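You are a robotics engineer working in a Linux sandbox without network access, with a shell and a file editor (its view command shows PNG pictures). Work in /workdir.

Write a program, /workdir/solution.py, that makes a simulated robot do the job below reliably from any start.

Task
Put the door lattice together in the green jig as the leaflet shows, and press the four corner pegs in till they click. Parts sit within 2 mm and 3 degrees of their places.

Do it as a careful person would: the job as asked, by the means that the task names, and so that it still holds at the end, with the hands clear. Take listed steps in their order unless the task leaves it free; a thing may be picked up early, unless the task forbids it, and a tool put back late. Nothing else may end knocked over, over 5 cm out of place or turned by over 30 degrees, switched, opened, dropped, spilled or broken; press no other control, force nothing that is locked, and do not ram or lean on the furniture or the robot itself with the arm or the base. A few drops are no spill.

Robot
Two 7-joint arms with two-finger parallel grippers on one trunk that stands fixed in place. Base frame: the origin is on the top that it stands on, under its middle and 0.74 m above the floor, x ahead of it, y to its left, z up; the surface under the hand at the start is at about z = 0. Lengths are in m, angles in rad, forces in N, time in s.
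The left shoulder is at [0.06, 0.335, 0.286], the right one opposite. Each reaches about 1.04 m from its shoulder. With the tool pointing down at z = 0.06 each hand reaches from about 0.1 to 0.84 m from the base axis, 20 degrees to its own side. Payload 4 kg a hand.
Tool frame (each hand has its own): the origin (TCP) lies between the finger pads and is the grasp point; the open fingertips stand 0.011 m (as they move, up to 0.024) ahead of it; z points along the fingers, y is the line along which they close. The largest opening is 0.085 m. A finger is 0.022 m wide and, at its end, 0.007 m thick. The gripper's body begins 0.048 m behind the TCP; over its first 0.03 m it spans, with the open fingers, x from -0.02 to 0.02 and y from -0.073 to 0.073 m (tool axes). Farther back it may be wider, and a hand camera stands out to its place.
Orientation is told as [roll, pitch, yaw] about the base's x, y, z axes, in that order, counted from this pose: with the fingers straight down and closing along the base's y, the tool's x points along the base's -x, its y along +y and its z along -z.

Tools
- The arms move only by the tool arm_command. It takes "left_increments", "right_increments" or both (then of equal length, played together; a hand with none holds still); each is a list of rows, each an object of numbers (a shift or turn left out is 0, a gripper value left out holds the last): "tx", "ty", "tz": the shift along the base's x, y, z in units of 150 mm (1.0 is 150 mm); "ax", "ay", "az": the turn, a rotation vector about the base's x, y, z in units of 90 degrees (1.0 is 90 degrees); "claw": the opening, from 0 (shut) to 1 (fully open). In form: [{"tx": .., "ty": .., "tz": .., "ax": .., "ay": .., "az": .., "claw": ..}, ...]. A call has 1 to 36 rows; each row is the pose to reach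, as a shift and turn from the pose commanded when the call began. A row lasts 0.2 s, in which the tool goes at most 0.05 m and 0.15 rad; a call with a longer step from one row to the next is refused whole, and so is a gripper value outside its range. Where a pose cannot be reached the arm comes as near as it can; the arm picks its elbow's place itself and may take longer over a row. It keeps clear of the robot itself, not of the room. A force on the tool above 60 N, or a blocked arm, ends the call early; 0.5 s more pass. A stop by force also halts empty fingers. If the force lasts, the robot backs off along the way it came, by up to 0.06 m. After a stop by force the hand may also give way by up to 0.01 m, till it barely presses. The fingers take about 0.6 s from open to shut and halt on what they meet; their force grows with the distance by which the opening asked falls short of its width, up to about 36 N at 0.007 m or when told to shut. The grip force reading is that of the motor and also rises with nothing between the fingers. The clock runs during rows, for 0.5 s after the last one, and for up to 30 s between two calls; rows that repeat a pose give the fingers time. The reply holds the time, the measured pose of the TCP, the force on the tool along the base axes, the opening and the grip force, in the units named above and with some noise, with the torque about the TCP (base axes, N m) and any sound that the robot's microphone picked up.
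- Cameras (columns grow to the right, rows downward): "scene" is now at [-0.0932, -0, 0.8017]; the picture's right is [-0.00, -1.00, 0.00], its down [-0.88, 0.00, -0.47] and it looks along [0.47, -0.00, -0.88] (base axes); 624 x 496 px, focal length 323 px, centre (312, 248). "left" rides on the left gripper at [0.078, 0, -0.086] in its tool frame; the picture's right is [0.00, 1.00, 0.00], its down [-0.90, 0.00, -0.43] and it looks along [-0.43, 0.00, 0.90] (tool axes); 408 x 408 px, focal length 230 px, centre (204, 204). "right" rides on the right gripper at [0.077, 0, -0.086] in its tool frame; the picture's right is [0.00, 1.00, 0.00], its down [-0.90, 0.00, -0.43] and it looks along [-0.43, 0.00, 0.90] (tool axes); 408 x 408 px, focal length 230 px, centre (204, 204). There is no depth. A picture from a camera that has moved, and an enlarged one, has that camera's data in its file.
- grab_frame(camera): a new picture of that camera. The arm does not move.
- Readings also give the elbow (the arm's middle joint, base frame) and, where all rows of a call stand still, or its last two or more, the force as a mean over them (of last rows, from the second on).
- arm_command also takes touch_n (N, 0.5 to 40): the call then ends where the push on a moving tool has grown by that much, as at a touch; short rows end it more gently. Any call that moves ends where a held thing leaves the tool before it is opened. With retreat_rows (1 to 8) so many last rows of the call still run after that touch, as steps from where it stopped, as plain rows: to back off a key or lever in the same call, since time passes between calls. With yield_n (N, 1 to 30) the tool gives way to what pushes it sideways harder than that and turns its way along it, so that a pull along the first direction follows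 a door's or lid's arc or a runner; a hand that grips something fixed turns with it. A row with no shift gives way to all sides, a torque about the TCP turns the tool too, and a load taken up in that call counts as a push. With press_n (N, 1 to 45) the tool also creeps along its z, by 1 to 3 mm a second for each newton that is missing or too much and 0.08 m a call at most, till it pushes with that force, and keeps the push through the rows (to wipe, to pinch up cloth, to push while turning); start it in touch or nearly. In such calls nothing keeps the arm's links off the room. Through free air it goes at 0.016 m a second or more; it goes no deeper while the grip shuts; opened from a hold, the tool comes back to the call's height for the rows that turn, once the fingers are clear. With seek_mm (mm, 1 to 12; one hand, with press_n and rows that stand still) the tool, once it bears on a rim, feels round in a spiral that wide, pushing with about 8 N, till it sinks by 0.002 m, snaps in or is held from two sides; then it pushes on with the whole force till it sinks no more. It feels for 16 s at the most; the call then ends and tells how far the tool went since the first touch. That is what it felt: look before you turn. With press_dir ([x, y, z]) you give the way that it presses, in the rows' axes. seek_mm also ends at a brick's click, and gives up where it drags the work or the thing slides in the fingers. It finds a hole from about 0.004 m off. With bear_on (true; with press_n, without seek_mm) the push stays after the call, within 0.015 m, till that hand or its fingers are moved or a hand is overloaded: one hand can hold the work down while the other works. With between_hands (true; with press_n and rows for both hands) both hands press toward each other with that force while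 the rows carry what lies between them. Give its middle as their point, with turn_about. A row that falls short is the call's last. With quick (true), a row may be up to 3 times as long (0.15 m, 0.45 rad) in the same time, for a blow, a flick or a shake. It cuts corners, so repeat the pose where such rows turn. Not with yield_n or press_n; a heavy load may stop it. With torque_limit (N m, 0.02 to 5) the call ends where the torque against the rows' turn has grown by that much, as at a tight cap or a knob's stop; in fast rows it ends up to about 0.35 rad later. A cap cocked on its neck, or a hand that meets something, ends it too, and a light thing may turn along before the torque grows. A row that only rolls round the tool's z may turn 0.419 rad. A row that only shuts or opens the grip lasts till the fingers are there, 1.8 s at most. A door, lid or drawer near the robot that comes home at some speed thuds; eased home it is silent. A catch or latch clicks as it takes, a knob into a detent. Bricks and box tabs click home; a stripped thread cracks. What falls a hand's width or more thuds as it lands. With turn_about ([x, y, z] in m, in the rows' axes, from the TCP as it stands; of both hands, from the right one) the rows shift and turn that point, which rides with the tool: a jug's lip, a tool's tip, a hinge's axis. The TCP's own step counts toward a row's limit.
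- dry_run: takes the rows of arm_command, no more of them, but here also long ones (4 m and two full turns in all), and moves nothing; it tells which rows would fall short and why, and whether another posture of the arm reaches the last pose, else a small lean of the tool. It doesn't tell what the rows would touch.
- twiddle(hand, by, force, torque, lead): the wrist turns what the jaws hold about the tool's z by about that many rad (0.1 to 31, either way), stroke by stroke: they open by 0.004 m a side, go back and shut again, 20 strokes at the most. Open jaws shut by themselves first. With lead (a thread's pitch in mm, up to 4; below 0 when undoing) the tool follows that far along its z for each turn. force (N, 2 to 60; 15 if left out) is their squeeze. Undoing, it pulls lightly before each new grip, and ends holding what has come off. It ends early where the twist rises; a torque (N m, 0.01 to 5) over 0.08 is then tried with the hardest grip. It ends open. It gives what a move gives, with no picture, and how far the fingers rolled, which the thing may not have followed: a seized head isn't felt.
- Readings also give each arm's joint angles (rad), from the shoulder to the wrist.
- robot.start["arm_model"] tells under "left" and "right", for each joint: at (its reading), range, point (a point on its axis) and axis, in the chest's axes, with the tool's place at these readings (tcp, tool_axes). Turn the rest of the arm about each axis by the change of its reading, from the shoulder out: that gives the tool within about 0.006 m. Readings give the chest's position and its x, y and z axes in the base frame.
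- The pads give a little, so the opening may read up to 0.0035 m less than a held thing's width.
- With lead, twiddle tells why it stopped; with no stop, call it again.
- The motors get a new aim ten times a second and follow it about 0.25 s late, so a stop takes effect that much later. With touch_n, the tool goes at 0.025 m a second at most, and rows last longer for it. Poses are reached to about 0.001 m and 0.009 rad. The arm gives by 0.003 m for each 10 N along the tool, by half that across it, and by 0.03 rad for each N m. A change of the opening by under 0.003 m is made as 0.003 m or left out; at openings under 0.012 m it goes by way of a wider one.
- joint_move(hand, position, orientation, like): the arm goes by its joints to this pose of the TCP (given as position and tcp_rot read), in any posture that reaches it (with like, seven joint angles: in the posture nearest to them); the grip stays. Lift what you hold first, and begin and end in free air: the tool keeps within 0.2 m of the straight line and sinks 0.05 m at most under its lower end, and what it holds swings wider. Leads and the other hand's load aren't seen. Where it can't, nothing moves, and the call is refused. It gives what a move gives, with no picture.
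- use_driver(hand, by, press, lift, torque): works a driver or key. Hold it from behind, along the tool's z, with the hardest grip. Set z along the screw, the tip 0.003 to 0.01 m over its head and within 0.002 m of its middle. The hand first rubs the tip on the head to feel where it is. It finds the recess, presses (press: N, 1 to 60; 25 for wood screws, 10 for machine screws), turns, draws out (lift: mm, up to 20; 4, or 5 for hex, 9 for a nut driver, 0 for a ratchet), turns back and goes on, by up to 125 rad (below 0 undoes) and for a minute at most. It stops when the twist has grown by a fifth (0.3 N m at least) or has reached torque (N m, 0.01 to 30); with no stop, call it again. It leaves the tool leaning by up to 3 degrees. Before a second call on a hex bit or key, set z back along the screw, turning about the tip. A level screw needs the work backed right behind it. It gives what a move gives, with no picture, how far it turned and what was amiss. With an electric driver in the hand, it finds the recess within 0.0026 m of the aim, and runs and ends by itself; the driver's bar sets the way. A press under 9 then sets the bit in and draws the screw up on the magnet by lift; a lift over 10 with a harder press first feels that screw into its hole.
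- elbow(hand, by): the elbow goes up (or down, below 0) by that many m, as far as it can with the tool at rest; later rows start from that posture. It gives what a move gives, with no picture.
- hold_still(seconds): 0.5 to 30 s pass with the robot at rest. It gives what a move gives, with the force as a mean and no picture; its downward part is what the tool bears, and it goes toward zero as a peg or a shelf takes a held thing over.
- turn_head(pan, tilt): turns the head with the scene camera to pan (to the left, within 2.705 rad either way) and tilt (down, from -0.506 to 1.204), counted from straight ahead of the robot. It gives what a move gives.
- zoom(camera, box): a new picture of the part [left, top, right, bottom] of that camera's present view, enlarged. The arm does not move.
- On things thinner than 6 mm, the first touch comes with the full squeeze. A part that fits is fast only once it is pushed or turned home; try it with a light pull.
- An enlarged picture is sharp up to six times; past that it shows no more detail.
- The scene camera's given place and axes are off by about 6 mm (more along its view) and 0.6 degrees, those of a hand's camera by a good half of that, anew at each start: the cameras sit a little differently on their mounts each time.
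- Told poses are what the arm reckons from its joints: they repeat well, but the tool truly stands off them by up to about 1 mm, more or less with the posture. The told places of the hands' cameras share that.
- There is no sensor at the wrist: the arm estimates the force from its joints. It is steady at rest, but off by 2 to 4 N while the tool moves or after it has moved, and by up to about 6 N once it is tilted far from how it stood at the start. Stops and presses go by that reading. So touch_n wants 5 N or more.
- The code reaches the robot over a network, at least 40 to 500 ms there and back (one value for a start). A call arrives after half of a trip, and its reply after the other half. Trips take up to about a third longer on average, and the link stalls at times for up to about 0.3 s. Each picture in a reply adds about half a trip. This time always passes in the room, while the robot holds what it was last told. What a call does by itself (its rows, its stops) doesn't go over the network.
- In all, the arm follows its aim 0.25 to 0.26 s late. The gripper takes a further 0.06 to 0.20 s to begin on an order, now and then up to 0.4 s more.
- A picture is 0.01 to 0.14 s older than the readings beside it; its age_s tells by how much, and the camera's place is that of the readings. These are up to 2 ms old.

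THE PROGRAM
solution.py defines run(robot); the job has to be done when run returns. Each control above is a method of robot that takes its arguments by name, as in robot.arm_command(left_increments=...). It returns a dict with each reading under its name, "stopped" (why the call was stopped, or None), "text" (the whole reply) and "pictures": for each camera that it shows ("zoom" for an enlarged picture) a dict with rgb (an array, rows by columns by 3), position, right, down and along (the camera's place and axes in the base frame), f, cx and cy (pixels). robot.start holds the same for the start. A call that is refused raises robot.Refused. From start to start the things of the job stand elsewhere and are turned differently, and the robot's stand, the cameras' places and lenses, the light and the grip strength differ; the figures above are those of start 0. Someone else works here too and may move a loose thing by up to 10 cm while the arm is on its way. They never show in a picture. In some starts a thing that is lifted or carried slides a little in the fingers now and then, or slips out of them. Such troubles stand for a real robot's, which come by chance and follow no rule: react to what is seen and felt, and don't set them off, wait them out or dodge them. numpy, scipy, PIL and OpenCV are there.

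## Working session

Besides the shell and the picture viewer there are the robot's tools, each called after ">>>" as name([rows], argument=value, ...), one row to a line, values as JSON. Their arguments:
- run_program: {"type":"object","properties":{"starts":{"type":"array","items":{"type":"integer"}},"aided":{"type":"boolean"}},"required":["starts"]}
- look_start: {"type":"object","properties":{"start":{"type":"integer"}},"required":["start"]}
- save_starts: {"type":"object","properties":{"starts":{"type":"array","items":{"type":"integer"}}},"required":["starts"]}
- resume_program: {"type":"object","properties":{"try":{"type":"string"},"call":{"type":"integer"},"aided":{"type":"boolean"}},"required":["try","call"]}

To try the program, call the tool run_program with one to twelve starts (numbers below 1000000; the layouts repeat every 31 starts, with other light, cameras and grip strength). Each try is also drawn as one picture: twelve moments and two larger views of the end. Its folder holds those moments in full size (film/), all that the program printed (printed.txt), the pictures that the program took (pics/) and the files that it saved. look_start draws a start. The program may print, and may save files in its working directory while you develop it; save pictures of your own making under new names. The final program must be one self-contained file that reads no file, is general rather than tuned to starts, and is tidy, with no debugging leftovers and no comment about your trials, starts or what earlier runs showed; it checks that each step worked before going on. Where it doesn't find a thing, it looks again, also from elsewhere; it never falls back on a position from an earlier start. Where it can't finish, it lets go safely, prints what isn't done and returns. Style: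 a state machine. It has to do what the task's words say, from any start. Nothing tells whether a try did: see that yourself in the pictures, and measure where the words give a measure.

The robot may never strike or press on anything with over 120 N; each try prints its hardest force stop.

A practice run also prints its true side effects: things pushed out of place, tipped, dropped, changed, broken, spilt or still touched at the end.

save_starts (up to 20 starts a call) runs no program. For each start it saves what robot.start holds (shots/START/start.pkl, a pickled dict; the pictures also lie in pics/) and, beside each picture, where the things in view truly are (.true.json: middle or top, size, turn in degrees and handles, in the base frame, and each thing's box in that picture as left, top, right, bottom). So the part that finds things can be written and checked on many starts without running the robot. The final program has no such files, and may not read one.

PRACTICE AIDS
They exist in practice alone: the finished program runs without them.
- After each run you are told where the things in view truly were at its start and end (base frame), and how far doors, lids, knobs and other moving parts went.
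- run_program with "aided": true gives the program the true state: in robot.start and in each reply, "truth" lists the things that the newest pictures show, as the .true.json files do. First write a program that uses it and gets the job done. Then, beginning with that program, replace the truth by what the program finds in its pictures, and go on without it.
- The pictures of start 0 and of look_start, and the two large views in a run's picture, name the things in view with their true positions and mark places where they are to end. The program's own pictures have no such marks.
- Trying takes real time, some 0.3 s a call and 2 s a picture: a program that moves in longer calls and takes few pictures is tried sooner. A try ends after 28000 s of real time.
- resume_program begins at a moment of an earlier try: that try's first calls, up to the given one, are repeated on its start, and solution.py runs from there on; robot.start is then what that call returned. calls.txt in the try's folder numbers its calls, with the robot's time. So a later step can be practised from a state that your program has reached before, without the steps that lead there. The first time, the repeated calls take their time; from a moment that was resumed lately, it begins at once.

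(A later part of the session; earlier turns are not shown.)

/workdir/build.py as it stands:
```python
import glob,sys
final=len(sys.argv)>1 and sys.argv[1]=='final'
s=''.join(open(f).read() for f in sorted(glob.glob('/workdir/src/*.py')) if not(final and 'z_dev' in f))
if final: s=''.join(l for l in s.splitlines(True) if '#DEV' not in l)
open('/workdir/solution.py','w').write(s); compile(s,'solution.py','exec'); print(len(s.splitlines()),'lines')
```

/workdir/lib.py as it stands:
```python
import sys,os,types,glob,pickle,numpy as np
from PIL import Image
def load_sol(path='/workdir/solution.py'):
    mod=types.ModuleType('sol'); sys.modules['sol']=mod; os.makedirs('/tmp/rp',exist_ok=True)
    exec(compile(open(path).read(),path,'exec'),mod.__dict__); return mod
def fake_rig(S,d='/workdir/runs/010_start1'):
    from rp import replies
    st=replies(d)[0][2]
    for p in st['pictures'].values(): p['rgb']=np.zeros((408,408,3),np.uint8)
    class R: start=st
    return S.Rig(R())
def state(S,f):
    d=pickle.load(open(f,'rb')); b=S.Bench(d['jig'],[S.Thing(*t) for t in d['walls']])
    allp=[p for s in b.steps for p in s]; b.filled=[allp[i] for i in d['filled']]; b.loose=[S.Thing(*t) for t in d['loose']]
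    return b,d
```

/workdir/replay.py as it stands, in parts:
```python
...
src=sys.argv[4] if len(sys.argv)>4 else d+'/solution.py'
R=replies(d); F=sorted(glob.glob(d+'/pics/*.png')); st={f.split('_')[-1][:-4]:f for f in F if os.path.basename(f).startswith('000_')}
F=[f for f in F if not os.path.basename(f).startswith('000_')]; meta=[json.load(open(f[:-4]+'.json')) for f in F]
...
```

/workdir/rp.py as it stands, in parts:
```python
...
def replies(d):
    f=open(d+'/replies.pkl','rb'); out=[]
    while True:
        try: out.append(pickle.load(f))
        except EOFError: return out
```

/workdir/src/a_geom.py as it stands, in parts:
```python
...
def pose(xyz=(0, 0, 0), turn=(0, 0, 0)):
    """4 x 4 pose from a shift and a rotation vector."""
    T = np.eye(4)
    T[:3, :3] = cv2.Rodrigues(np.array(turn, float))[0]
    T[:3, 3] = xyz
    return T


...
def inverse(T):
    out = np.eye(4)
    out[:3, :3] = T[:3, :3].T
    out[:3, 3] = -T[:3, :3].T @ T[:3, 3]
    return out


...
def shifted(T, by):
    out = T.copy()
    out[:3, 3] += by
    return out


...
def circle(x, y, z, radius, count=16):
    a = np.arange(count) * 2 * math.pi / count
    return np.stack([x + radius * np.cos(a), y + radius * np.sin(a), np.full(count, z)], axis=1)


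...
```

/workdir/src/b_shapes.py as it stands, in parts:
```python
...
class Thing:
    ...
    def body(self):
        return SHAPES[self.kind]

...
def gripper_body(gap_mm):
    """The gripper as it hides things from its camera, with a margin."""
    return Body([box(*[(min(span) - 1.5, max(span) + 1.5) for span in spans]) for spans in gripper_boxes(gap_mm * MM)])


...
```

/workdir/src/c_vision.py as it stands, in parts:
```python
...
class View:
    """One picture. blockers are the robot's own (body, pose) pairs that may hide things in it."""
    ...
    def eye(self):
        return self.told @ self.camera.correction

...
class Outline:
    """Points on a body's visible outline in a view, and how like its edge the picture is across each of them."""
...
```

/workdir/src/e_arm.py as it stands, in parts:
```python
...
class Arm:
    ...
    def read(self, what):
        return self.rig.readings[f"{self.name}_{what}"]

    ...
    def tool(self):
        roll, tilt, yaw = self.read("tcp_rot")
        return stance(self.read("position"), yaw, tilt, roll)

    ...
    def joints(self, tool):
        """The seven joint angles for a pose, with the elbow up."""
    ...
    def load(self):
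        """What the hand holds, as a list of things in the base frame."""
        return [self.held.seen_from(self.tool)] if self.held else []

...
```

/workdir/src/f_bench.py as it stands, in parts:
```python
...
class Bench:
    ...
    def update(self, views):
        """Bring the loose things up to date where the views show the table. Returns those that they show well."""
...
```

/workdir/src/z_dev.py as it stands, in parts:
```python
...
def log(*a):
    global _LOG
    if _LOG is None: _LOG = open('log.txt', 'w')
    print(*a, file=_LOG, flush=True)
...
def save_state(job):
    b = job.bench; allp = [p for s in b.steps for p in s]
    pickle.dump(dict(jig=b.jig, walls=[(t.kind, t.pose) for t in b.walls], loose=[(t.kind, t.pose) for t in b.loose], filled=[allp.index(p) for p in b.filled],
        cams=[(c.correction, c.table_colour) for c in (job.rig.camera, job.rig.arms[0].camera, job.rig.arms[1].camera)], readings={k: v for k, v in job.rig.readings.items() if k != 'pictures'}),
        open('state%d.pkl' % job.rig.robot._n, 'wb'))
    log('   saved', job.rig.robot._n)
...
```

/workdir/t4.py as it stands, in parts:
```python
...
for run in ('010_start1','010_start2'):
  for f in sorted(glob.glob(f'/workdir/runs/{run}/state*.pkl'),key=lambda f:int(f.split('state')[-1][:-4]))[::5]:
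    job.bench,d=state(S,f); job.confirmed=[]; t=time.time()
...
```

```bash
cd /workdir && grep -n "DEVDROP\|astray" runs/011_start6/log.txt | tail -8; n=$(grep -n "out of reach" runs/011_start6/log.txt | head -1 | cut -d: -f1); sed -n "$((n-32)),$((n+30))p" runs/011_start6/log.txt | cut -c1-260
```

```text
272:   DEVDROP dark [342.62 262.65  60.98]
289:   astray [342.62 262.65  60.98] 4 darkS(359,297,6 q0.96)
307:   DEVDROP dark [354.35 264.59  65.29]
324:   astray [354.35 264.59  65.29] 4 darkS(383,302,6 q0.98)
361:   DEVDROP dark [339.37 154.55  71.1 ]
378:   astray [339.37 154.55  71.1 ] 4 darkU(335,202,31 q0.96)
497:   DEVDROP pale [381.35 -75.48  69.98]
515:   astray [381.35 -75.48  69.98] 4 paleU(371,-164,21 q0.87)
   errand left paleU(339,-256,9 q0.94) carry [72.  0. 21.] cost 0.40 open 24 [-174.96   -0.     -0.  ] [-24.    -0.    20.64]
STATE take t 692 tries 1
   travel left [ 362.96 -254.28   59.64] [-174.96   -0.     -0.  ] 8 miss 1.0 None
   pic 329 zoom
   pre [ 0.68  0.24  0.    0.   -0.   -1.8 ] [0.16 0.1  0.   0.   0.   1.4 ] 1.00 171
   down 0.05708663621777424 0.6159891961108026 [-0.4, -0.2, 0.8]
   grip 12.200000000000001 36.6 [0.1, 0.0, 0.7]
STATE carry t 701 tries 1
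   DEVDROP pale [381.35 -75.48  69.98]
TROUBLE a short lattice bar slipped out of the fingers
STATE recover t 706 tries 2
STATE comb t 706 tries 2
   travel left [100.  654.9 260.9] [180.   0.   0.] 37 miss 1.3 None
   travel right [522.77 -52.26 198.46] [-150.  -10.    0.] 33 miss 0.6 None
   pic 339 grab_frame
   travel right [422.77  57.74 198.46] [-150.  -10.    0.] 6 miss 0.2 None
   pic 341 grab_frame
   travel right [ 281.95 -146.19  159.72] [-90.  25.   0.] 17 miss 0.4 None
   pic 343 grab_frame
   travel right [ 364.26 -219.08  252.96] [-180.   10.    0.] 18 miss 0.7 None
   pic 345 grab_frame
   rod red 51 47
   rod pale 2878 2302
   likeliest paleU(371,-164,21 q0.87) 0.03 paleD(372,-164,21 q0.63) 0.33
   rod pale 160 103
   rod pale 46 37
   astray [381.35 -75.48  69.98] 4 paleU(371,-164,21 q0.87)
STATE choose t 733 tries 2
   saved 345
   errand left paleU(371,-164,21 q0.87) carry [72.  0. 21.] cost 0.25 open 24 [-178.9     5.6     0.39] [-24.    -0.    20.64]
STATE take t 733 tries 2
   travel right [ 100.  -655.1  260.9] [180.   0.   0.] 18 miss 147.4 None
TROUBLE the right hand did not get to its pose (out of reach)
STATE recover t 738 tries 3
STATE survey t 738 tries 3
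   travel right [ 100.  -655.1  260.9] [180.   0.   0.] 6 miss 146.4 None
TROUBLE the right hand did not get to its pose (out of reach)
STATE recover t 739 tries 4
STATE survey t 739 tries 4
   travel right [ 100.  -655.1  260.9] [180.   0.   0.] 6 miss 145.2 None
TROUBLE the right hand did not get to its pose (out of reach)
STATE recover t 740 tries 5
STATE survey t 740 tries 5
   travel right [ 100.  -655.1  260.9] [180.   0.   0.] 6 miss 143.9 None
TROUBLE the right hand did not get to its pose (out of reach)
STATE recover t 741 tries 6
STATE survey t 741 tries 6
   travel right [ 100.  -655.1  260.9] [180.   0.   0.] 6 miss 142.9 None
TROUBLE the right hand did not get to its pose (out of reach)
STATE recover t 742 tries 7
STATE survey t 742 tries 7
   travel right [ 100.  -655.1  260.9] [180.   0.   0.] 6 miss 141.6 None
TROUBLE the right hand did not get to its pose (out of reach)
STATE recover t 742 tries 8
STATE survey t 742 tries 8
   travel right [ 100.  -655.1  260.9] [180.   0.   0.] 6 miss 141.5 None
TROUBLE the right hand did not get to its pose (out of reach)
STATE recover t 743 tries 9
STATE survey t 743 tries 9
   travel right [ 100.  -655.1  260.9] [180.   0.   0.] 6 miss 140.3 None
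TROUBLE the right hand did not get to its pose (out of reach)
STATE recover t 744 tries 10
STATE survey t 744 tries 10
```

```bash
cd /workdir && grep -n "DEVDROP\|astray" runs/011_start5/log.txt | tail -4 | cut -c1-200; tail -60 runs/011_start5/log.txt | cut -c1-220
```

```text
499:   DEVDROP pale [355.84 -67.02  73.71]
516:   astray [355.84 -67.02  73.71] 4 paleU(340,-143,9 q0.81)
528:   DEVDROP pale [353.42  54.93  83.29]
545:   astray [353.42  54.93  83.29] 4 paleS(358,-24,35 q0.84)
   pre [ 0.42 -1.58 -0.    0.    0.   -3.86] [0.13 0.14 0.   0.   0.   2.13] 0.40 174
STATE approach t 1050 tries 16
   travel left [335.13  74.77 235.53] [179.9  10.    0. ] 8 miss 1.0 None
   pic 409 grab_frame
   seen paleS(359,-25,35 q0.90) pegS(536,3,7 q0.83) pegS(522,143,7 q0.94) pegS(462,-119,7 q1.00)
STATE choose t 1053 tries 17
   saved 409
   errand left paleS(359,-25,35 q0.90) lay_down None cost 0.32 open 30 [179.83   0.11 -21.4 ] [-12.     0.    20.61]
STATE take t 1053 tries 17
   travel left [370.77 -43.94  81.66] [179.83   0.11 -21.4 ] 8 miss 0.7 None
   pic 411 zoom
   pre [ 0.38  4.62  0.   -0.   -0.   -0.99] [0.15 0.16 0.   0.   0.   2.25] 0.40 172
STATE approach t 1061 tries 17
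   travel left [390.63  74.27 202.25] [179.83 -10.     0.  ] 8 miss 0.6 None
   pic 413 grab_frame
   seen paleS(359,-25,35 q0.91)
STATE choose t 1064 tries 18
   saved 413
   errand left paleS(359,-25,35 q0.91) lay_down None cost 0.32 open 30 [179.89   0.11 -21.4 ] [-12.     0.    20.61]
STATE take t 1064 tries 18
   travel left [370.55 -43.62  81.66] [179.89   0.11 -21.4 ] 8 miss 0.7 None
   pic 415 zoom
   pre [ 0.3  -1.59 -0.    0.    0.   -3.4 ] [0.13 0.15 0.   0.   0.   2.19] 0.40 173
STATE approach t 1071 tries 18
   travel left [405.57  74.58 232.25] [179.89 -10.     0.  ] 8 miss 1.0 None
   pic 417 grab_frame
   seen paleS(358,-25,35 q0.89) pegS(461,-119,7 q1.00)
STATE choose t 1074 tries 19
   saved 417
   errand left paleS(358,-25,35 q0.89) lay_down None cost 0.33 open 30 [179.86   0.11 -21.4 ] [-12.     0.    20.61]
STATE take t 1074 tries 19
   travel left [370.35 -43.9   81.66] [179.86   0.11 -21.4 ] 8 miss 1.1 None
   pic 419 zoom
   pre [ 0.95  4.38  0.   -0.   -0.   -0.82] [0.14 0.18 0.   0.   0.   2.46] 0.40 174
STATE approach t 1082 tries 19
   travel left [334.89  74.45 235.53] [179.86  10.     0.  ] 8 miss 0.9 None
   pic 421 grab_frame
   seen paleS(359,-25,35 q0.88) pegS(536,3,7 q0.72) pegS(521,144,7 q1.00) pegS(461,-119,7 q1.00)
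STATE choose t 1085 tries 20
   saved 421
   errand left paleS(359,-25,35 q0.88) lay_down None cost 0.33 open 30 [179.79   0.11 -21.4 ] [-12.     0.    20.61]
STATE take t 1085 tries 20
   travel left [370.43 -43.77  81.66] [179.79   0.11 -21.4 ] 8 miss 0.7 None
   pic 423 zoom
   pre [ 0.98  4.54  0.   -0.    0.   -0.57] [0.14 0.14 0.   0.   0.   2.  ] 0.39 176
STATE approach t 1093 tries 20
   travel left [390.38  74.42 202.25] [179.79 -10.     0.  ] 8 miss 1.0 None
   pic 425 grab_frame
   seen paleS(358,-25,35 q0.91)
STATE choose t 1096 tries 21
   saved 425
STATE finish t 1096 tries 21
   travel left [100.  654.9 260.8] [180.   0.   0.] 27 miss 0.5 None
   pic 428 grab_frame
   pic 429 zoom
   pic 430 zoom
   pic 431 zoom
   pic 432 zoom
   pic 433 zoom
   pic 434 zoom
```

```bash
cd /workdir && cat rp.py && python3 - <<'E'
from rp import replies
import numpy as np
np.set_printoptions(precision=3,suppress=True,linewidth=200)
R=replies('runs/011_start6')
for i in range(336,350):
    n,kw,rep=R[i]
    if n in('grab_frame','zoom'): continue
    print(i,n,[k for k in kw], len(kw.get('right_increments',[])), rep.get('stopped'), rep['right_position'],rep['right_tcp_rot'],rep['right_joint angles'],rep['right_elbow'])
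print(R[346][2]['text'])
print(R[0][2]['arm_model']['right'])
E
```

```text
import pickle,glob,json,numpy as np
from PIL import Image
def replies(d):
    f=open(d+'/replies.pkl','rb'); out=[]
    while True:
        try: out.append(pickle.load(f))
        except EOFError: return out
336 arm_command ['left_increments'] 0 None [0.1001, -0.6551, 0.2609] [0.005, -0.003, -3.134] [-1.225, 0.096, 0.244, 1.918, -0.021, 1.126, 1.485] [0.069, -0.371, 0.7049]
337 arm_command ['left_increments'] 0 None [0.1001, -0.6551, 0.2609] [0.005, -0.003, -3.134] [-1.225, 0.096, 0.244, 1.918, -0.021, 1.126, 1.485] [0.069, -0.371, 0.7049]
338 arm_command ['right_increments'] 33 None [0.5225, -0.0526, 0.1983] [-0.002, -0.175, -2.623] [0.454, 0.775, -0.176, 1.08, 0.11, 1.471, -0.094] [0.326, -0.2059, 0.5871]
340 arm_command ['right_increments'] 6 None [0.4226, 0.0577, 0.1986] [0.0, -0.175, -2.616] [0.693, 0.749, -0.197, 1.133, 0.08, 1.436, -0.342] [0.283, -0.152, 0.5952]
342 arm_command ['right_increments'] 17 None [0.2823, -0.146, 0.1596] [0.0, 0.432, -1.57] [-0.731, 0.335, -1.169, 2.402, -0.213, 0.442, 1.368] [0.153, -0.4262, 0.6849]
344 arm_command ['right_increments'] 18 None [0.3647, -0.2193, 0.2534] [-0.002, 0.178, -3.14] [-1.384, -0.349, -1.398, 2.047, -0.405, 1.007, 0.161] [0.0219, -0.1851, 0.679]
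346 arm_command ['right_increments'] 18 None [0.2379, -0.603, 0.2594] [-0.002, 0.05, 3.14] [-3.067, -0.473, -1.517, 1.911, -0.545, 1.302, 1.716] [0.2557, -0.3039, 0.6581]
347 arm_command ['right_increments'] 6 None [0.2372, -0.604, 0.2595] [0.007, 0.051, 3.14] [-3.06, -0.44, -1.543, 1.916, -0.515, 1.271, 1.679] [0.2431, -0.3029, 0.6642]
348 arm_command ['right_increments'] 6 None [0.2362, -0.6049, 0.2592] [0.007, 0.051, 3.14] [-3.063, -0.475, -1.506, 1.915, -0.548, 1.295, 1.724] [0.257, -0.3031, 0.657]
349 arm_command ['right_increments'] 6 None [0.2352, -0.6059, 0.2603] [0.007, 0.051, 3.14] [-3.067, -0.436, -1.546, 1.913, -0.511, 1.271, 1.681] [0.2419, -0.3051, 0.664]
t: 738.1
left_position: [0.0991, 0.6538, 0.2608]
left_tcp_rot: [0.003, -0.002, -3.133]
left_contact_force: [-0.7, 0.7, -0.5]
left_wrist_torque: [-0.02, -0.04, 0.0]
left_finger_gap: 0.0851
left_grasp_force: 0.1
left_joint angles: [-1.401, 0.101, 0.058, 1.911, -0.005, 1.133, 1.452]
left_elbow: [0.0619, 0.3731, 0.7041]
right_position: [0.2379, -0.603, 0.2594]
right_tcp_rot: [-0.002, 0.05, 3.14]
right_contact_force: [-0.5, 0.9, -1.8]
right_wrist_torque: [-0.14, -0.2, -0.01]
right_finger_gap: 0.0851
right_grasp_force: 0.0
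right_joint angles: [-3.067, -0.473, -1.517, 1.911, -0.545, 1.302, 1.716]
right_elbow: [0.2557, -0.3039, 0.6581]
right hand out of reach, approached as far as the arm can: row 12 (row 12: joint 1 at its end (1 is at the shoulder); short by 0.004 m and 0.0 rad)
right joints allow a turn about the tool's z of: [4.712, -1.396]
chest position: [-0.0, -0.0001, 0.2859]
chest axes: [[1.0, 0.0, 0.0], [0.0, 1.0, 0.0], [0.0, 0.0, 1.0]]
head pan, tilt: [0.0, 1.087]
{'at': [-0.17366, 0.3461, -0.79954, 1.62089, 0.25587, 1.28334, 2.47156], 'range': [[-3.05433, 3.05433], [-2.19911, 2.19911], [-3.05433, 3.05433], [0.03491, 2.53073], [-3.05433, 3.05433], [-2.04204, 2.04204], [-3.05433, 3.05433]], 'point': [[0.06, -0.33, -0.1283], [0.0591, -0.3353, 0.0], [0.1283, -0.3539, 0.1979], [0.1951, -0.3611, 0.3974], [0.3484, -0.2319, 0.3399], [0.4279, -0.1687, 0.3099], [0.4278, -0.1685, 0.1424]], 'axis': [[0.0, 0.0, 1.0], [0.1727, 0.985, 0.0], [-0.3341, 0.0586, -0.9407], [-0.544, 0.8031, 0.2433], [-0.752, -0.5952, 0.2833], [-0.6205, 0.7842, 0.0006], [0.0002, -0.0006, 1.0]], 'slides': [False, False, False, False, False, False, False], 'tcp': [0.4277, -0.1684, 0.0004], 'tool_axes': [[-1.0, 0.0007, 0.0002], [0.0007, 1.0, 0.0006], [-0.0002, 0.0006, -1.0]]}
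```

```bash
cd /workdir && python3 replay.py runs/011_start5 409 416 2>&1 | tail -3; ls pics/ov
```

```text
Setback: a short lattice bar slipped out of the fingers
Setback: a short lattice bar slipped out of the fingers
replayed 417 cpu 180
001_409_approach.png
002_411_take.png
003_413_approach.png
004_415_take.png
```

View /workdir/pics/a.png

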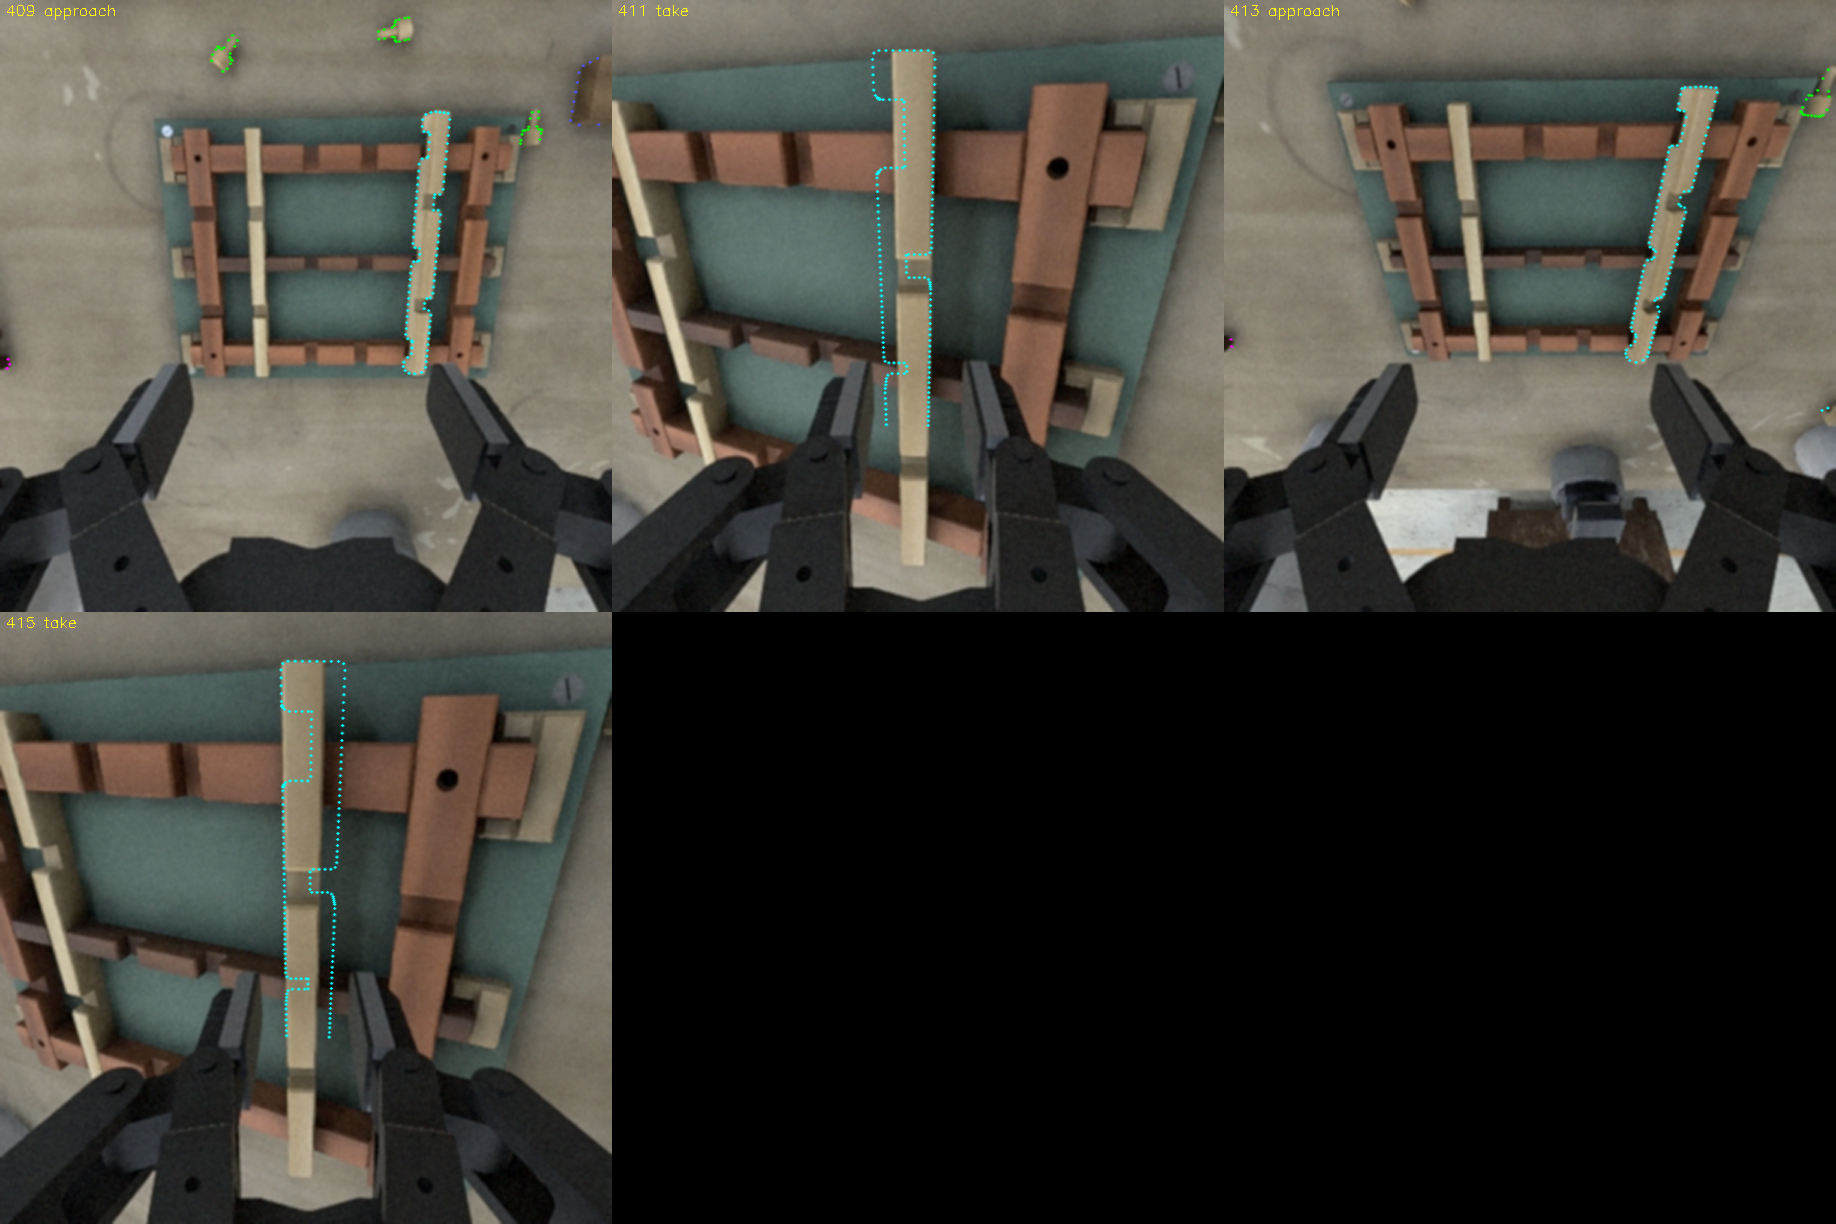

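```bash
cd /workdir && cat >> lib.py <<'E'
import json,cv2
class Rec:
    """Recorded run: views by call number."""
    def __init__(s,S,d):
        from rp import replies
        s.S,s.d=S,d; s.R=R=replies(d); F=[f for f in sorted(glob.glob(d+'/pics/*.png')) if not os.path.basename(f).startswith('000_')]
        meta=[json.load(open(f[:-4]+'.json')) for f in F]; k=0
        for i,(n,kw,rep) in enumerate(R[1:],1):
            for cam,p in (rep.get('pictures') or {}).items():
                while k<len(F) and not(np.allclose(meta[k]['position'],p['position'],atol=1e-6) and abs(meta[k]['cx']-p['cx'])<1e-3 and abs(meta[k]['cy']-p['cy'])<1e-3): k+=1
                p['file']=F[k]; k+=1
        s.rig=fake_rig(S,d)
    def at(s,n):
        fs=sorted(glob.glob(s.d+'/state*.pkl'),key=lambda f:int(f.split('state')[-1][:-4]))
        f=[f for f in fs if int(f.split('state')[-1][:-4])<=n][-1]; b,d=state(s.S,f)
        for c,v in zip((s.rig.camera,s.rig.arms[0].camera,s.rig.arms[1].camera),d['cams']): c.correction,c.table_colour=v
        s.rig.readings.update(d['readings']); return b
    def view(s,n):
        S=s.S; name,kw,rep=s.R[n]; p=dict(list(rep['pictures'].values())[0]); p['rgb']=np.array(Image.open(p['file']).convert('RGB'))
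        for r in s.R[:n]:
            if r[0] not in('grab_frame','zoom'): s.rig.readings.update(r[2])
        bl=[(t.body,t.pose) for t in s.rig.posts]
        if kw['camera']=='scene': return S.View(p,s.rig.camera,bl)
        arm=s.rig.arms[kw['camera']=='right']
        return S.View(p,arm.camera,bl+[(S.gripper_body(round(arm.gap/S.MM)),arm.tool)])
    def combs(s):
        """(spot, picture calls) of each comb"""
        out=[];cur=None
        for l in open(s.d+'/log.txt'):
            if l.startswith('STATE'): cur=[] if l.split()[1]=='comb' else None
            elif cur is not None and l.split()[0]=='pic': cur.append(int(l.split()[1]))
            elif cur and l.split()[0]=='astray': out.append((np.array(l[l.index('[')+1:l.index(']')].split(),float)/1000,cur,l[l.index(']')+1:].strip()))
        return out
COL=dict(rail=(255,0,0),stile=(255,160,0),dark=(255,0,255),pale=(0,255,255),peg=(0,255,0),block=(80,80,255))
def overlay(S,v,things,text='',k=1.5):
    im=(255*np.clip(v.rgb*1.5/255,0,1)**0.85).astype(np.uint8); im=cv2.resize(im,None,fx=k,fy=k,interpolation=cv2.INTER_CUBIC)
    for t in things:
        if t.body.colour is None: continue
        o=S.Outline(v,t.body,S.inverse(v.eye)@t.pose,[u for u in things if u is not t],0.001)
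        for u in o.uv: cv2.circle(im,(int((u[0]*k-.5)*16),int((u[1]*k-.5)*16)),14,COL.get(t.kind,(255,255,255)),-1,cv2.LINE_AA,4)
    cv2.putText(im,text,(5,15),0,0.5,(255,255,0)); return im
def tile(ims,c=3,out='/workdir/pics/a.png'):
    h=max(i.shape[0] for i in ims); w=max(i.shape[1] for i in ims); c=min(c,len(ims)); W=np.zeros((h*((len(ims)+c-1)//c),w*c,3),np.uint8)
    for k,i in enumerate(ims): W[(k//c)*h:(k//c)*h+i.shape[0],(k%c)*w:(k%c)*w+i.shape[1]]=i
    Image.fromarray(W).save(out)
E
grep -h "likeliest\|astray" runs/011_start*/log.txt | cut -c1-200; python3 - <<'E'
from rp import replies
import numpy as np,glob
np.set_printoptions(precision=2,suppress=True,linewidth=200)
for d in sorted(glob.glob('runs/01[01]*')):
    R=replies(d); out=[]
    for h in('left','right'):
        J=np.array([r[2][h+'_joint angles'] for r in R[4:] if h+'_joint angles' in r[2]])
        out.append((h,np.percentile(np.abs(J[:,2]),[50,90,99,100]),J[:,1].min().round(2)))
    print(d,*out)
E
```

```text
   likeliest paleU(394,-346,9 q0.90) -0.03 paleD(394,-346,9 q0.74) 0.27
   astray [ 408.73 -316.9    61.36] 4 paleU(394,-346,9 q0.90)
   likeliest paleS(348,-138,7 q0.84) -0.08 paleU(348,-139,6 q0.80) 0.35 paleS(349,-138,7 q0.66) 0.48 paleD(349,-139,6 q0.68) 0.54
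   astray [357.45   6.69  81.2 ] 4 paleS(348,-138,6 q0.84)
   likeliest paleS(437,256,7 q0.76) -0.04 paleU(437,256,10 q0.59) 0.41 paleS(437,256,7 q0.60) 0.54
   astray [422.93 252.1   87.73] 4 paleS(437,256,6 q0.76)
   likeliest paleS(404,-181,7 q0.66) 0.06 paleD(403,-180,13 q0.66) 0.36 paleU(403,-180,8 q0.66) 0.38 paleS(403,-181,7 q0.56) 0.59
   astray [ 356.   -210.69   61.92] 4 paleS(404,-181,6 q0.66)
   likeliest paleU(353,-33,40 q0.98) 0.12 paleD(353,-33,40 q0.74) 0.38
   astray [349.74 -22.36  86.7 ] 4 paleU(353,-33,40 q0.98)
   likeliest darkD(400,69,39 q0.94) 0.37 darkU(400,68,40 q0.83) 0.48 darkS(402,69,41 q0.56) 0.68 railS(403,68,39 q0.57) 0.68
   astray [394.68  49.55  86.89] 4 darkD(400,69,39 q0.94)
   likeliest railD(410,157,24 q0.89) 0.04 railU(410,157,23 q0.75) 0.18 railS(411,156,24 q0.75) 0.21 railS(411,156,24 q0.74) 0.21
   astray [445.09 120.79  78.52] 4 railD(410,157,24 q0.89)
   likeliest railD(372,324,10 q0.96) -0.06 railS(372,325,10 q0.84) 0.11 railS(371,324,10 q0.79) 0.14 railU(372,324,10 q0.83) 0.14
   astray [384.33 306.45  69.53] 4 railD(372,324,9 q0.96)
   likeliest railD(375,231,10 q0.84) 0.02 railS(375,231,10 q0.69) 0.14 railU(375,231,10 q0.79) 0.15 railS(374,230,10 q0.65) 0.24
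   likeliest stileD(370,232,27 q0.58) 0.50
   astray [386.18 225.33  61.06] 4 railD(375,231,9 q0.84) stileD(370,232,27 q0.58)
   astray [370.32 232.11  27.16] 4
   likeliest darkS(384,172,19 q0.96) -0.01 railS(384,172,14 q0.87) 0.09 darkU(383,172,17 q0.81) 0.24 railU(383,173,14 q0.77) 0.28
   astray [376.16 102.69  82.36] 4 darkS(384,172,19 q0.96)
   likeliest stileU(517,58,9 q0.96) -0.10 stileD(517,58,9 q0.73) 0.11 stileS(517,58,8 q0.77) 0.13 stileS(517,59,8 q0.72) 0.16
   astray [491.89  80.99  63.56] 4 stileU(517,58,9 q0.96)
   likeliest paleU(329,-327,9 q0.80) 0.01 paleD(329,-327,9 q0.63) 0.27 paleS(329,-324,11 q0.56) 0.45
   astray [ 354.91 -288.17   63.  ] 4 paleU(329,-327,9 q0.80)
   likeliest pegD(349,-160,11 q0.93) 0.15 pegS(353,-156,7 q0.67) 0.37 pegS(354,-160,7 q0.64) 0.38 pegS(351,-155,8 q0.64) 0.39
   astray [ 370.09 -160.23   36.9 ] 4 pegD(349,-160,11 q0.93)
   astray [349.88  50.83   0.35] 4
   astray [350.92  49.48   0.26] 4
   astray [ 200. -500.    0.] 4
   astray [200. 500.   0.] 4
   astray [ 420. -450.    0.] 4
   astray [420. 450.   0.] 4
   astray [ 500. -150.    0.] 4
   astray [500. 150.   0.] 4
   astray [ 200. -170.    0.] 3
   astray [200. 170.   0.] 3
   astray [  20. -550.    0.] 3
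   astray [ 20. 550.   0.] 3
   likeliest railD(422,93,22 q1.00) -0.15 railS(422,93,22 q0.77) 0.07 railS(422,93,23 q0.71) 0.13 railU(422,93,22 q0.72) 0.13
   astray [410.3   85.79  78.53] 4 railD(422,93,22 q1.00)
   likeliest railS(383,260,10 q0.93) -0.08 railU(383,260,10 q0.79) 0.09 darkS(383,260,14 q0.75) 0.17 railD(383,260,11 q0.77) 0.19
   likeliest darkD(386,256,28 q0.59) 0.52 darkS(385,259,25 q0.60) 0.52
   astray [389.93 214.08  61.99] 4 railS(383,260,10 q0.93) darkD(386,256,28 q0.59)
   astray [386.27 256.1   28.21] 4
   likeliest railS(400,-37,22 q0.97) 0.01 railU(400,-38,22 q0.79) 0.19 railD(400,-38,22 q0.78) 0.21 darkS(400,-37,26 q0.76) 0.23
   astray [417.4  -74.    79.63] 4 railS(400,-37,22 q0.97)
   likeliest paleU(377,91,39 q0.99) 0.09 paleD(377,91,39 q0.82) 0.32
   astray [349.53 121.76  85.7 ] 4 paleU(377,91,39 q0.99)
   likeliest paleU(340,-143,10 q0.81) -0.00 paleD(340,-143,10 q0.65) 0.29 paleS(340,-141,12 q0.57) 0.38
   astray [355.84 -67.02  73.71] 4 paleU(340,-143,9 q0.81)
   likeliest paleS(358,-24,35 q0.84) 0.27 paleU(358,-26,33 q0.64) 0.41 paleS(358,-24,35 q0.61) 0.52 paleD(358,-26,36 q0.57) 0.57
   astray [353.42  54.93  83.29] 4 paleS(358,-24,35 q0.84)
   likeliest railU(385,246,10 q0.93) -0.08 railS(384,246,9 q0.77) 0.13 railD(385,246,10 q0.82) 0.14 railS(385,246,11 q0.78) 0.17
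   likeliest railD(390,247,26 q0.56) 0.60
   astray [393.29 228.42  56.57] 4 railU(385,246,9 q0.93) railD(390,247,26 q0.56)
   astray [390.21 246.59  25.77] 4
   likeliest railU(280,74,26 q0.95) -0.11 railS(280,74,25 q0.87) 0.02 railD(280,74,26 q0.81) 0.07 railS(280,74,26 q0.80) 0.09
   astray [269.85  58.28  85.17] 4 railU(280,74,26 q0.95)
   likeliest darkS(372,354,7 q0.96) -0.07 darkD(371,356,5 q0.74) 0.20 railU(372,354,2 q0.66) 0.22 darkS(372,354,6 q0.75) 0.23
   astray [384.17 326.76  62.53] 4 darkS(372,354,6 q0.96)
   likeliest darkS(391,286,7 q0.94) -0.09 railS(391,285,3 q0.71) 0.07 darkD(391,285,5 q0.65) 0.12 railU(391,285,3 q0.71) 0.16
   astray [403.25 294.56  82.37] 4 darkS(391,286,6 q0.94)
   likeliest darkS(359,297,7 q0.96) -0.10 railS(359,296,3 q0.77) 0.09 darkU(359,295,8 q0.62) 0.19 railU(359,295,5 q0.62) 0.19
   astray [342.62 262.65  60.98] 4 darkS(359,297,6 q0.96)
   likeliest darkS(383,302,6 q0.98) -0.11 railS(383,302,2 q0.72) 0.10 railU(383,300,5 q0.61) 0.22 darkS(383,302,7 q0.73) 0.26
   astray [354.35 264.59  65.29] 4 darkS(383,302,6 q0.98)
   likeliest darkU(335,202,31 q0.96) 0.18 darkD(336,202,31 q0.81) 0.30 darkS(336,200,34 q0.77) 0.38 railS(336,199,30 q0.65) 0.46
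   astray [339.37 154.55  71.1 ] 4 darkU(335,202,31 q0.96)
   likeliest paleU(371,-164,21 q0.87) 0.03 paleD(372,-164,21 q0.63) 0.33
   astray [381.35 -75.48  69.98] 4 paleU(371,-164,21 q0.87)
runs/010_start1 ('left', array([0.06, 0.72, 1.15, 1.25]), np.float64(0.1)) ('right', array([0.23, 0.64, 0.89, 1.07]), np.float64(-0.1))
runs/010_start2 ('left', array([0.1 , 0.63, 1.01, 1.13]), np.float64(0.1)) ('right', array([0.4 , 1.4 , 1.69, 1.7 ]), np.float64(-0.09))
runs/010_start5 ('left', array([0.28, 0.84, 0.96, 0.98]), np.float64(-0.47)) ('right', array([0.  , 0.45, 1.06, 1.08]), np.float64(-0.35))
runs/010_start7 ('left', array([0.22, 0.86, 1.17, 1.17]), np.float64(-0.04)) ('right', array([0.01, 0.61, 1.45, 1.47]), np.float64(-0.0))
runs/011_start3 ('left', array([0.21, 0.74, 1.07, 1.71]), np.float64(-0.27)) ('right', array([0.11, 0.79, 1.26, 2.22]), np.float64(-0.11))
runs/011_start4 ('left', array([0.27, 0.73, 1.18, 1.33]), np.float64(-0.61)) ('right', array([0.13, 0.78, 1.41, 1.59]), np.float64(-0.59))
runs/011_start5 ('left', array([0.15, 0.85, 1.1 , 1.42]), np.float64(-0.23)) ('right', array([0.1 , 0.66, 1.12, 2.26]), np.float64(-0.05))
runs/011_start6 ('left', array([0.3 , 1.07, 1.56, 2.37]), np.float64(-0.35)) ('right', array([0.09, 0.73, 1.56, 1.57]), np.float64(-0.48))
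```

```bash
cd /workdir && python3 build.py && cat > t5.py <<'E'
from lib import *
from rp import replies
S=load_sol(); np.set_printoptions(precision=2,suppress=True,linewidth=200)
def fk(m,q):
    T=np.eye(4)
    for at,p,a,v in zip(m['at'],m['point'],m['axis'],q):
        p=np.array(p); T=T@S.pose(p)@S.pose(turn=np.array(a)*(v-at))@S.pose(-p)
    E=S.pose(m['tcp']); E[:3,:3]=np.array(m['tool_axes']).T
    return S.shifted(T@E,[0,0,0.286])
for d in sorted(glob.glob('runs/01[01]*')):
    R=replies(d); rig=fake_rig(S,d); last={}
    for i,r in enumerate(R[4:],4):
        if r[0] in('grab_frame','zoom'): continue
        rig.readings.update(r[2])
        for arm in rig.arms:
            q=np.array(arm.read('joint angles'))
            if (abs(q[2])>1.3 or q[1]<-0.3) and np.abs(q-last.get(arm.name,0)).max()>0.25:
                last[arm.name]=q; m=R[0][2]['arm_model'][arm.name]; g=np.array(arm.joints(arm.tool))
                P=[fk(m,q+(g-q)*t) for t in np.linspace(0,1,15)]; dev=np.array([p[:3,3]-arm.tool[:3,3] for p in P])
                print(d[5:],i,arm.name[0],q,g,arm.tool[:3,3],'dev %.3f sink %.3f end %.3f'%(np.linalg.norm(dev,axis=1).max(),dev[:,2].min(),np.linalg.norm(dev[-1])))
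E
python3 t5.py | head -60
```

```text
2105 lines
010_start2 328 r [-0.06  1.59 -1.45  1.44  0.55  1.08  1.42] [ 0.52  1.03  0.    1.46 -0.97  1.35  2.53] [0.33 0.11 0.09] dev 0.117 sink -0.039 end 0.002
010_start2 329 r [ 0.24  1.72 -1.52  1.04  0.44  1.47  1.66] [ 0.67  1.26  0.    1.06 -0.94  1.7   2.47] [0.28 0.16 0.1 ] dev 0.084 sink -0.024 end 0.002
010_start2 338 r [-0.67  0.72 -1.44  1.88  0.59  1.18  1.14] [ 0.21  0.27  0.    1.9  -0.19  1.03  1.98] [ 0.4  -0.21  0.21] dev 0.055 sink -0.040 end 0.002
010_start2 347 r [ 0.24  1.7  -1.5   1.04  0.42  1.46  1.67] [ 0.67  1.25  0.    1.07 -0.94  1.7   2.46] [0.28 0.16 0.1 ] dev 0.082 sink -0.025 end 0.002
010_start2 356 r [-0.68  0.78 -1.34  2.01  0.7   1.03  1.12] [ 0.16  0.34  0.    2.04 -0.21  0.83  2.08] [ 0.39 -0.23  0.15] dev 0.059 sink -0.034 end 0.002
010_start2 365 r [ 0.25  1.7  -1.49  1.03  0.41  1.47  1.68] [ 0.67  1.26  0.    1.06 -0.93  1.7   2.47] [0.28 0.16 0.1 ] dev 0.080 sink -0.024 end 0.002
010_start2 405 r [-0.33  1.61 -1.48  1.64  0.93  0.61  0.82] [ 0.32  0.96  0.    1.66 -1.39  1.04  2.53] [0.49 0.09 0.1 ] dev 0.202 sink -0.081 end 0.002
010_start2 406 r [-0.11  1.84 -1.7   1.29  0.74  1.    1.28] [ 0.41  1.17  0.    1.31 -1.26  1.37  2.47] [0.45 0.15 0.1 ] dev 0.174 sink -0.049 end 0.002
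010_start2 486 r [-0.99  0.56 -1.48  2.1   0.78  1.19  0.83] [0.06 0.13 0.   2.13 0.21 0.88 1.5 ] [ 0.37 -0.36  0.2 ] dev 0.042 sink -0.030 end 0.002
010_start2 501 r [-0.64  0.92 -1.49  2.    0.84  1.15  0.91] [ 0.22  0.35  0.    2.03 -0.22  0.83  2.03] [ 0.39 -0.21  0.15] dev 0.082 sink -0.042 end 0.002
010_start2 585 r [-2.5   0.4  -1.4   1.88  0.42  1.22  0.97] [-1.45  0.1   0.    1.91 -0.    1.13  1.45] [ 0.1  -0.66  0.26] dev 0.029 sink -0.026 end 0.002
010_start5 114 r [-0.5  -0.35 -0.9   2.39 -0.41  0.83  0.38] [ 0.78 -0.18  0.    2.41  0.06  0.74 -0.3 ] [ 0.23 -0.18  0.2 ] dev 0.012 sink -0.000 end 0.001
010_start5 117 l [-0.7  -0.47 -0.95  2.4  -0.55  0.92  0.61] [ 0.78 -0.19  0.    2.42  0.07  0.73 -0.31] [0.23 0.18 0.2 ] dev 0.021 sink 0.000 end 0.001
010_start7 336 r [-0.1   1.64 -1.47  1.3   0.52  0.91  1.36] [ 0.43  1.11  0.    1.33 -1.21  1.3   2.41] [0.45 0.15 0.1 ] dev 0.136 sink -0.056 end 0.001
011_start3 272 l [-2.09  0.45 -1.71  2.19  0.14  0.75  0.86] [-0.76 -0.02  0.    2.22 -0.55  0.89  1.63] [0.35 0.44 0.24] dev 0.062 sink -0.054 end 0.001
011_start3 274 l [-1.39  0.78 -1.46  2.23  0.45  0.84  1.24] [-0.44  0.26  0.    2.26 -0.51  0.9   2.39] [0.32 0.32 0.16] dev 0.067 sink -0.032 end 0.001
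011_start3 303 r [-1.33  0.6  -2.22  2.26  0.4   1.15  0.48] [ 0.27 -0.26  0.    2.28 -0.19  1.09  1.39] [ 0.23 -0.23  0.25] dev 0.075 sink -0.060 end 0.001
011_start3 305 r [-2.1   0.85 -2.2   2.36  0.62  0.98  0.12] [-0.87 -0.22  0.    2.38 -0.53  0.96  1.7 ] [ 0.28 -0.4   0.24] dev 0.128 sink -0.079 end 0.001
011_start3 307 r [-2.42  0.88 -1.86  1.88  0.82  1.59  0.42] [-1.45  0.11  0.    1.91 -0.    1.13  1.45] [ 0.1  -0.65  0.26] dev 0.080 sink -0.058 end 0.001
011_start3 330 r [-1.56  0.35 -1.69  2.35  0.25  0.82  1.27] [-0.14 -0.03  0.    2.38 -0.23  0.83  1.87] [ 0.27 -0.31  0.18] dev 0.038 sink -0.027 end 0.001
011_start4 160 l [-0.35  0.2   1.31  1.94 -0.21  1.16  1.74] [-1.45  0.1   0.    1.91 -0.    1.13  1.46] [0.1  0.65 0.26] dev 0.012 sink -0.012 end 0.002
011_start4 207 r [-2.52  0.49 -1.51  1.88  0.51  1.28  0.86] [-1.45  0.11  0.    1.91 -0.    1.14  1.46] [ 0.1  -0.65  0.26] dev 0.039 sink -0.034 end 0.002
011_start4 570 r [ 0.    1.54 -1.32  1.3   0.33  1.21  1.65] [ 0.51  1.1   0.    1.33 -0.9   1.49  2.52] [0.34 0.1  0.09] dev 0.081 sink -0.031 end 0.001
011_start4 571 r [ 0.26  1.64 -1.36  1.02  0.27  1.44  1.75] [ 0.67  1.26  0.    1.05 -0.94  1.71  2.45] [0.28 0.16 0.1 ] dev 0.067 sink -0.023 end 0.001
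011_start4 599 r [-0.1   1.61 -1.4   1.31  0.42  0.88  1.42] [ 0.42  1.11  0.    1.34 -1.21  1.3   2.42] [0.45 0.15 0.1 ] dev 0.126 sink -0.055 end 0.001
011_start4 666 r [-0.39 -0.31 -0.85  2.39 -0.34  0.81  0.28] [ 0.78 -0.18  0.    2.41  0.06  0.75 -0.3 ] [ 0.23 -0.18  0.2 ] dev 0.009 sink 0.000 end 0.001
011_start4 669 l [-0.68 -0.45 -0.95  2.4  -0.53  0.91  0.58] [ 0.77 -0.18  0.    2.42  0.06  0.74 -0.29] [0.23 0.18 0.2 ] dev 0.020 sink -0.000 end 0.001
011_start4 741 l [-0.44 -0.32 -0.89  2.4  -0.36  0.81  0.31] [ 0.78 -0.18  0.    2.42  0.06  0.74 -0.3 ] [0.23 0.18 0.2 ] dev 0.010 sink 0.000 end 0.001
011_start4 764 r [-1.1  -0.02  1.36  2.2  -0.26  1.3   2.58] [-2.44  0.02  0.    2.17 -0.28  1.3   2.57] [-0.01 -0.5   0.24] dev 0.002 sink 0.000 end 0.002
011_start4 768 r [-0.24  0.36  1.59  1.94 -0.39  1.23  1.96] [-1.45  0.1   0.    1.91 -0.01  1.13  1.45] [ 0.1  -0.66  0.26] dev 0.030 sink -0.028 end 0.002
011_start4 794 l [-2.15  0.48 -1.33  1.98  0.06  1.18  1.84] [-1.18  0.17  0.    2.01 -0.35  1.26  2.39] [0.25 0.52 0.24] dev 0.028 sink -0.024 end 0.002
011_start4 805 r [-0.94  0.84 -1.41  2.09  0.6   0.79  0.84] [-0.07  0.34  0.    2.12 -0.62  0.82  2.09] [ 0.4  -0.22  0.16] dev 0.082 sink -0.046 end 0.001
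011_start4 807 r [-1.51  0.39 -1.57  2.15  0.29  0.63  0.35] [-0.26  0.03  0.    2.17 -0.49  0.69  1.13] [ 0.43 -0.33  0.24] dev 0.054 sink -0.048 end 0.001
011_start4 809 r [-2.53  0.52 -1.54  1.88  0.54  1.28  0.82] [-1.45  0.1   0.    1.91 -0.    1.13  1.45] [ 0.1  -0.65  0.26] dev 0.041 sink -0.036 end 0.002
011_start4 825 r [-0.12 -0.59 -0.12  2.41 -0.07  1.16  0.04] [ 0.23 -0.58  0.    2.41  0.04  1.15 -0.25] [ 0.18 -0.31  0.25] dev 0.001 sink 0.000 end 0.001
011_start4 831 l [-0.28 -0.61 -0.15  2.41 -0.13  1.16  0.19] [ 0.23 -0.6   0.    2.42  0.04  1.14 -0.24] [0.18 0.31 0.25] dev 0.002 sink 0.000 end 0.002
011_start5 143 r [-2.06  0.3  -2.26  2.35  0.16  0.58  0.23] [ 0.03 -0.2   0.    2.37 -0.36  0.62  0.75] [ 0.35 -0.26  0.24] dev 0.071 sink -0.065 end 0.002
011_start5 145 r [-2.53  0.5  -1.54  1.89  0.53  1.27  0.83] [-1.45  0.1   0.    1.91 -0.    1.13  1.45] [ 0.1  -0.65  0.26] dev 0.041 sink -0.036 end 0.001
011_start5 224 l [-0.06  0.87 -1.42  1.66  1.05  1.39  1.63] [0.69 0.41 0.   1.69 0.13 0.91 2.38] [0.45 0.05 0.21] dev 0.071 sink -0.053 end 0.001
011_start5 247 l [-1.04  0.75 -1.38  2.24  0.8   0.84  0.74] [-0.13  0.29  0.    2.27 -0.3   0.62  1.95] [0.35 0.31 0.12] dev 0.069 sink -0.029 end 0.001
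011_start6 62 l [ 1.16  0.75  1.3   1.65 -0.69  1.5   0.29] [ 0.42  0.45  0.    1.62 -0.07  1.23 -0.35] [0.43 0.14 0.21] dev 0.040 sink -0.030 end 0.001
011_start6 85 l [ 0.76  0.67  1.4   1.84 -0.54  1.33  1.11] [-0.11  0.34  0.    1.81  0.07  1.15  0.38] [0.41 0.39 0.21] dev 0.041 sink -0.031 end 0.001
011_start6 97 l [ 2.23  0.71  2.37  2.28 -0.54  1.27  0.37] [ 0.75 -0.22  0.    2.26  0.14  0.98 -0.81] [0.25 0.2  0.25] dev 0.089 sink -0.070 end 0.001
011_start6 99 l [ 2.79  0.54  2.24  2.23 -0.61  1.24  1.27] [ 1.19 -0.15  0.    2.2  -0.08  0.93  0.41] [0.14 0.08 0.25] dev 0.071 sink -0.062 end 0.001
011_start6 119 l [ 2.17  0.66  1.72  2.08 -0.73  1.43 -0.16] [ 1.06  0.16  0.    2.05 -0.18  1.02 -0.96] [0.16 0.05 0.21] dev 0.051 sink -0.037 end 0.001
011_start6 121 l [ 1.37  0.91  1.41  1.79 -0.98  1.48 -0.24] [ 0.59  0.5   0.    1.76 -0.19  0.96 -1.  ] [0.38 0.06 0.15] dev 0.063 sink -0.040 end 0.001
011_start6 123 l [ 0.47  0.68  1.31  1.75 -0.54  1.37  0.97] [-0.33  0.4   0.    1.72  0.06  1.19  0.29] [0.41 0.47 0.21] dev 0.038 sink -0.029 end 0.001
011_start6 140 l [ 0.15 -0.34  0.99  2.35 -0.15  1.11  1.92] [-1.12 -0.13  0.    2.32 -0.38  1.23  2.35] [0.21 0.4  0.24] dev 0.008 sink 0.000 end 0.001
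011_start6 187 l [-0.61 -0.35 -0.37  2.3  -0.3   1.23  1.94] [-0.02 -0.32  0.    2.31 -0.18  1.17  1.66] [0.21 0.28 0.25] dev 0.002 sink -0.000 end 0.001
011_start6 344 r [-1.38 -0.35 -1.4   2.05 -0.41  1.01  0.16] [ 0.41 -0.01  0.    2.07  0.09  0.92 -0.46] [ 0.36 -0.22  0.25] dev 0.041 sink 0.000 end 0.001
011_start6 346 r [-3.07 -0.47 -1.52  1.91 -0.55  1.3   1.72] [-1.03  0.08  0.    1.94 -0.05  1.1   1.06] [ 0.24 -0.6   0.26] dev 0.073 sink 0.000 end 0.002
```

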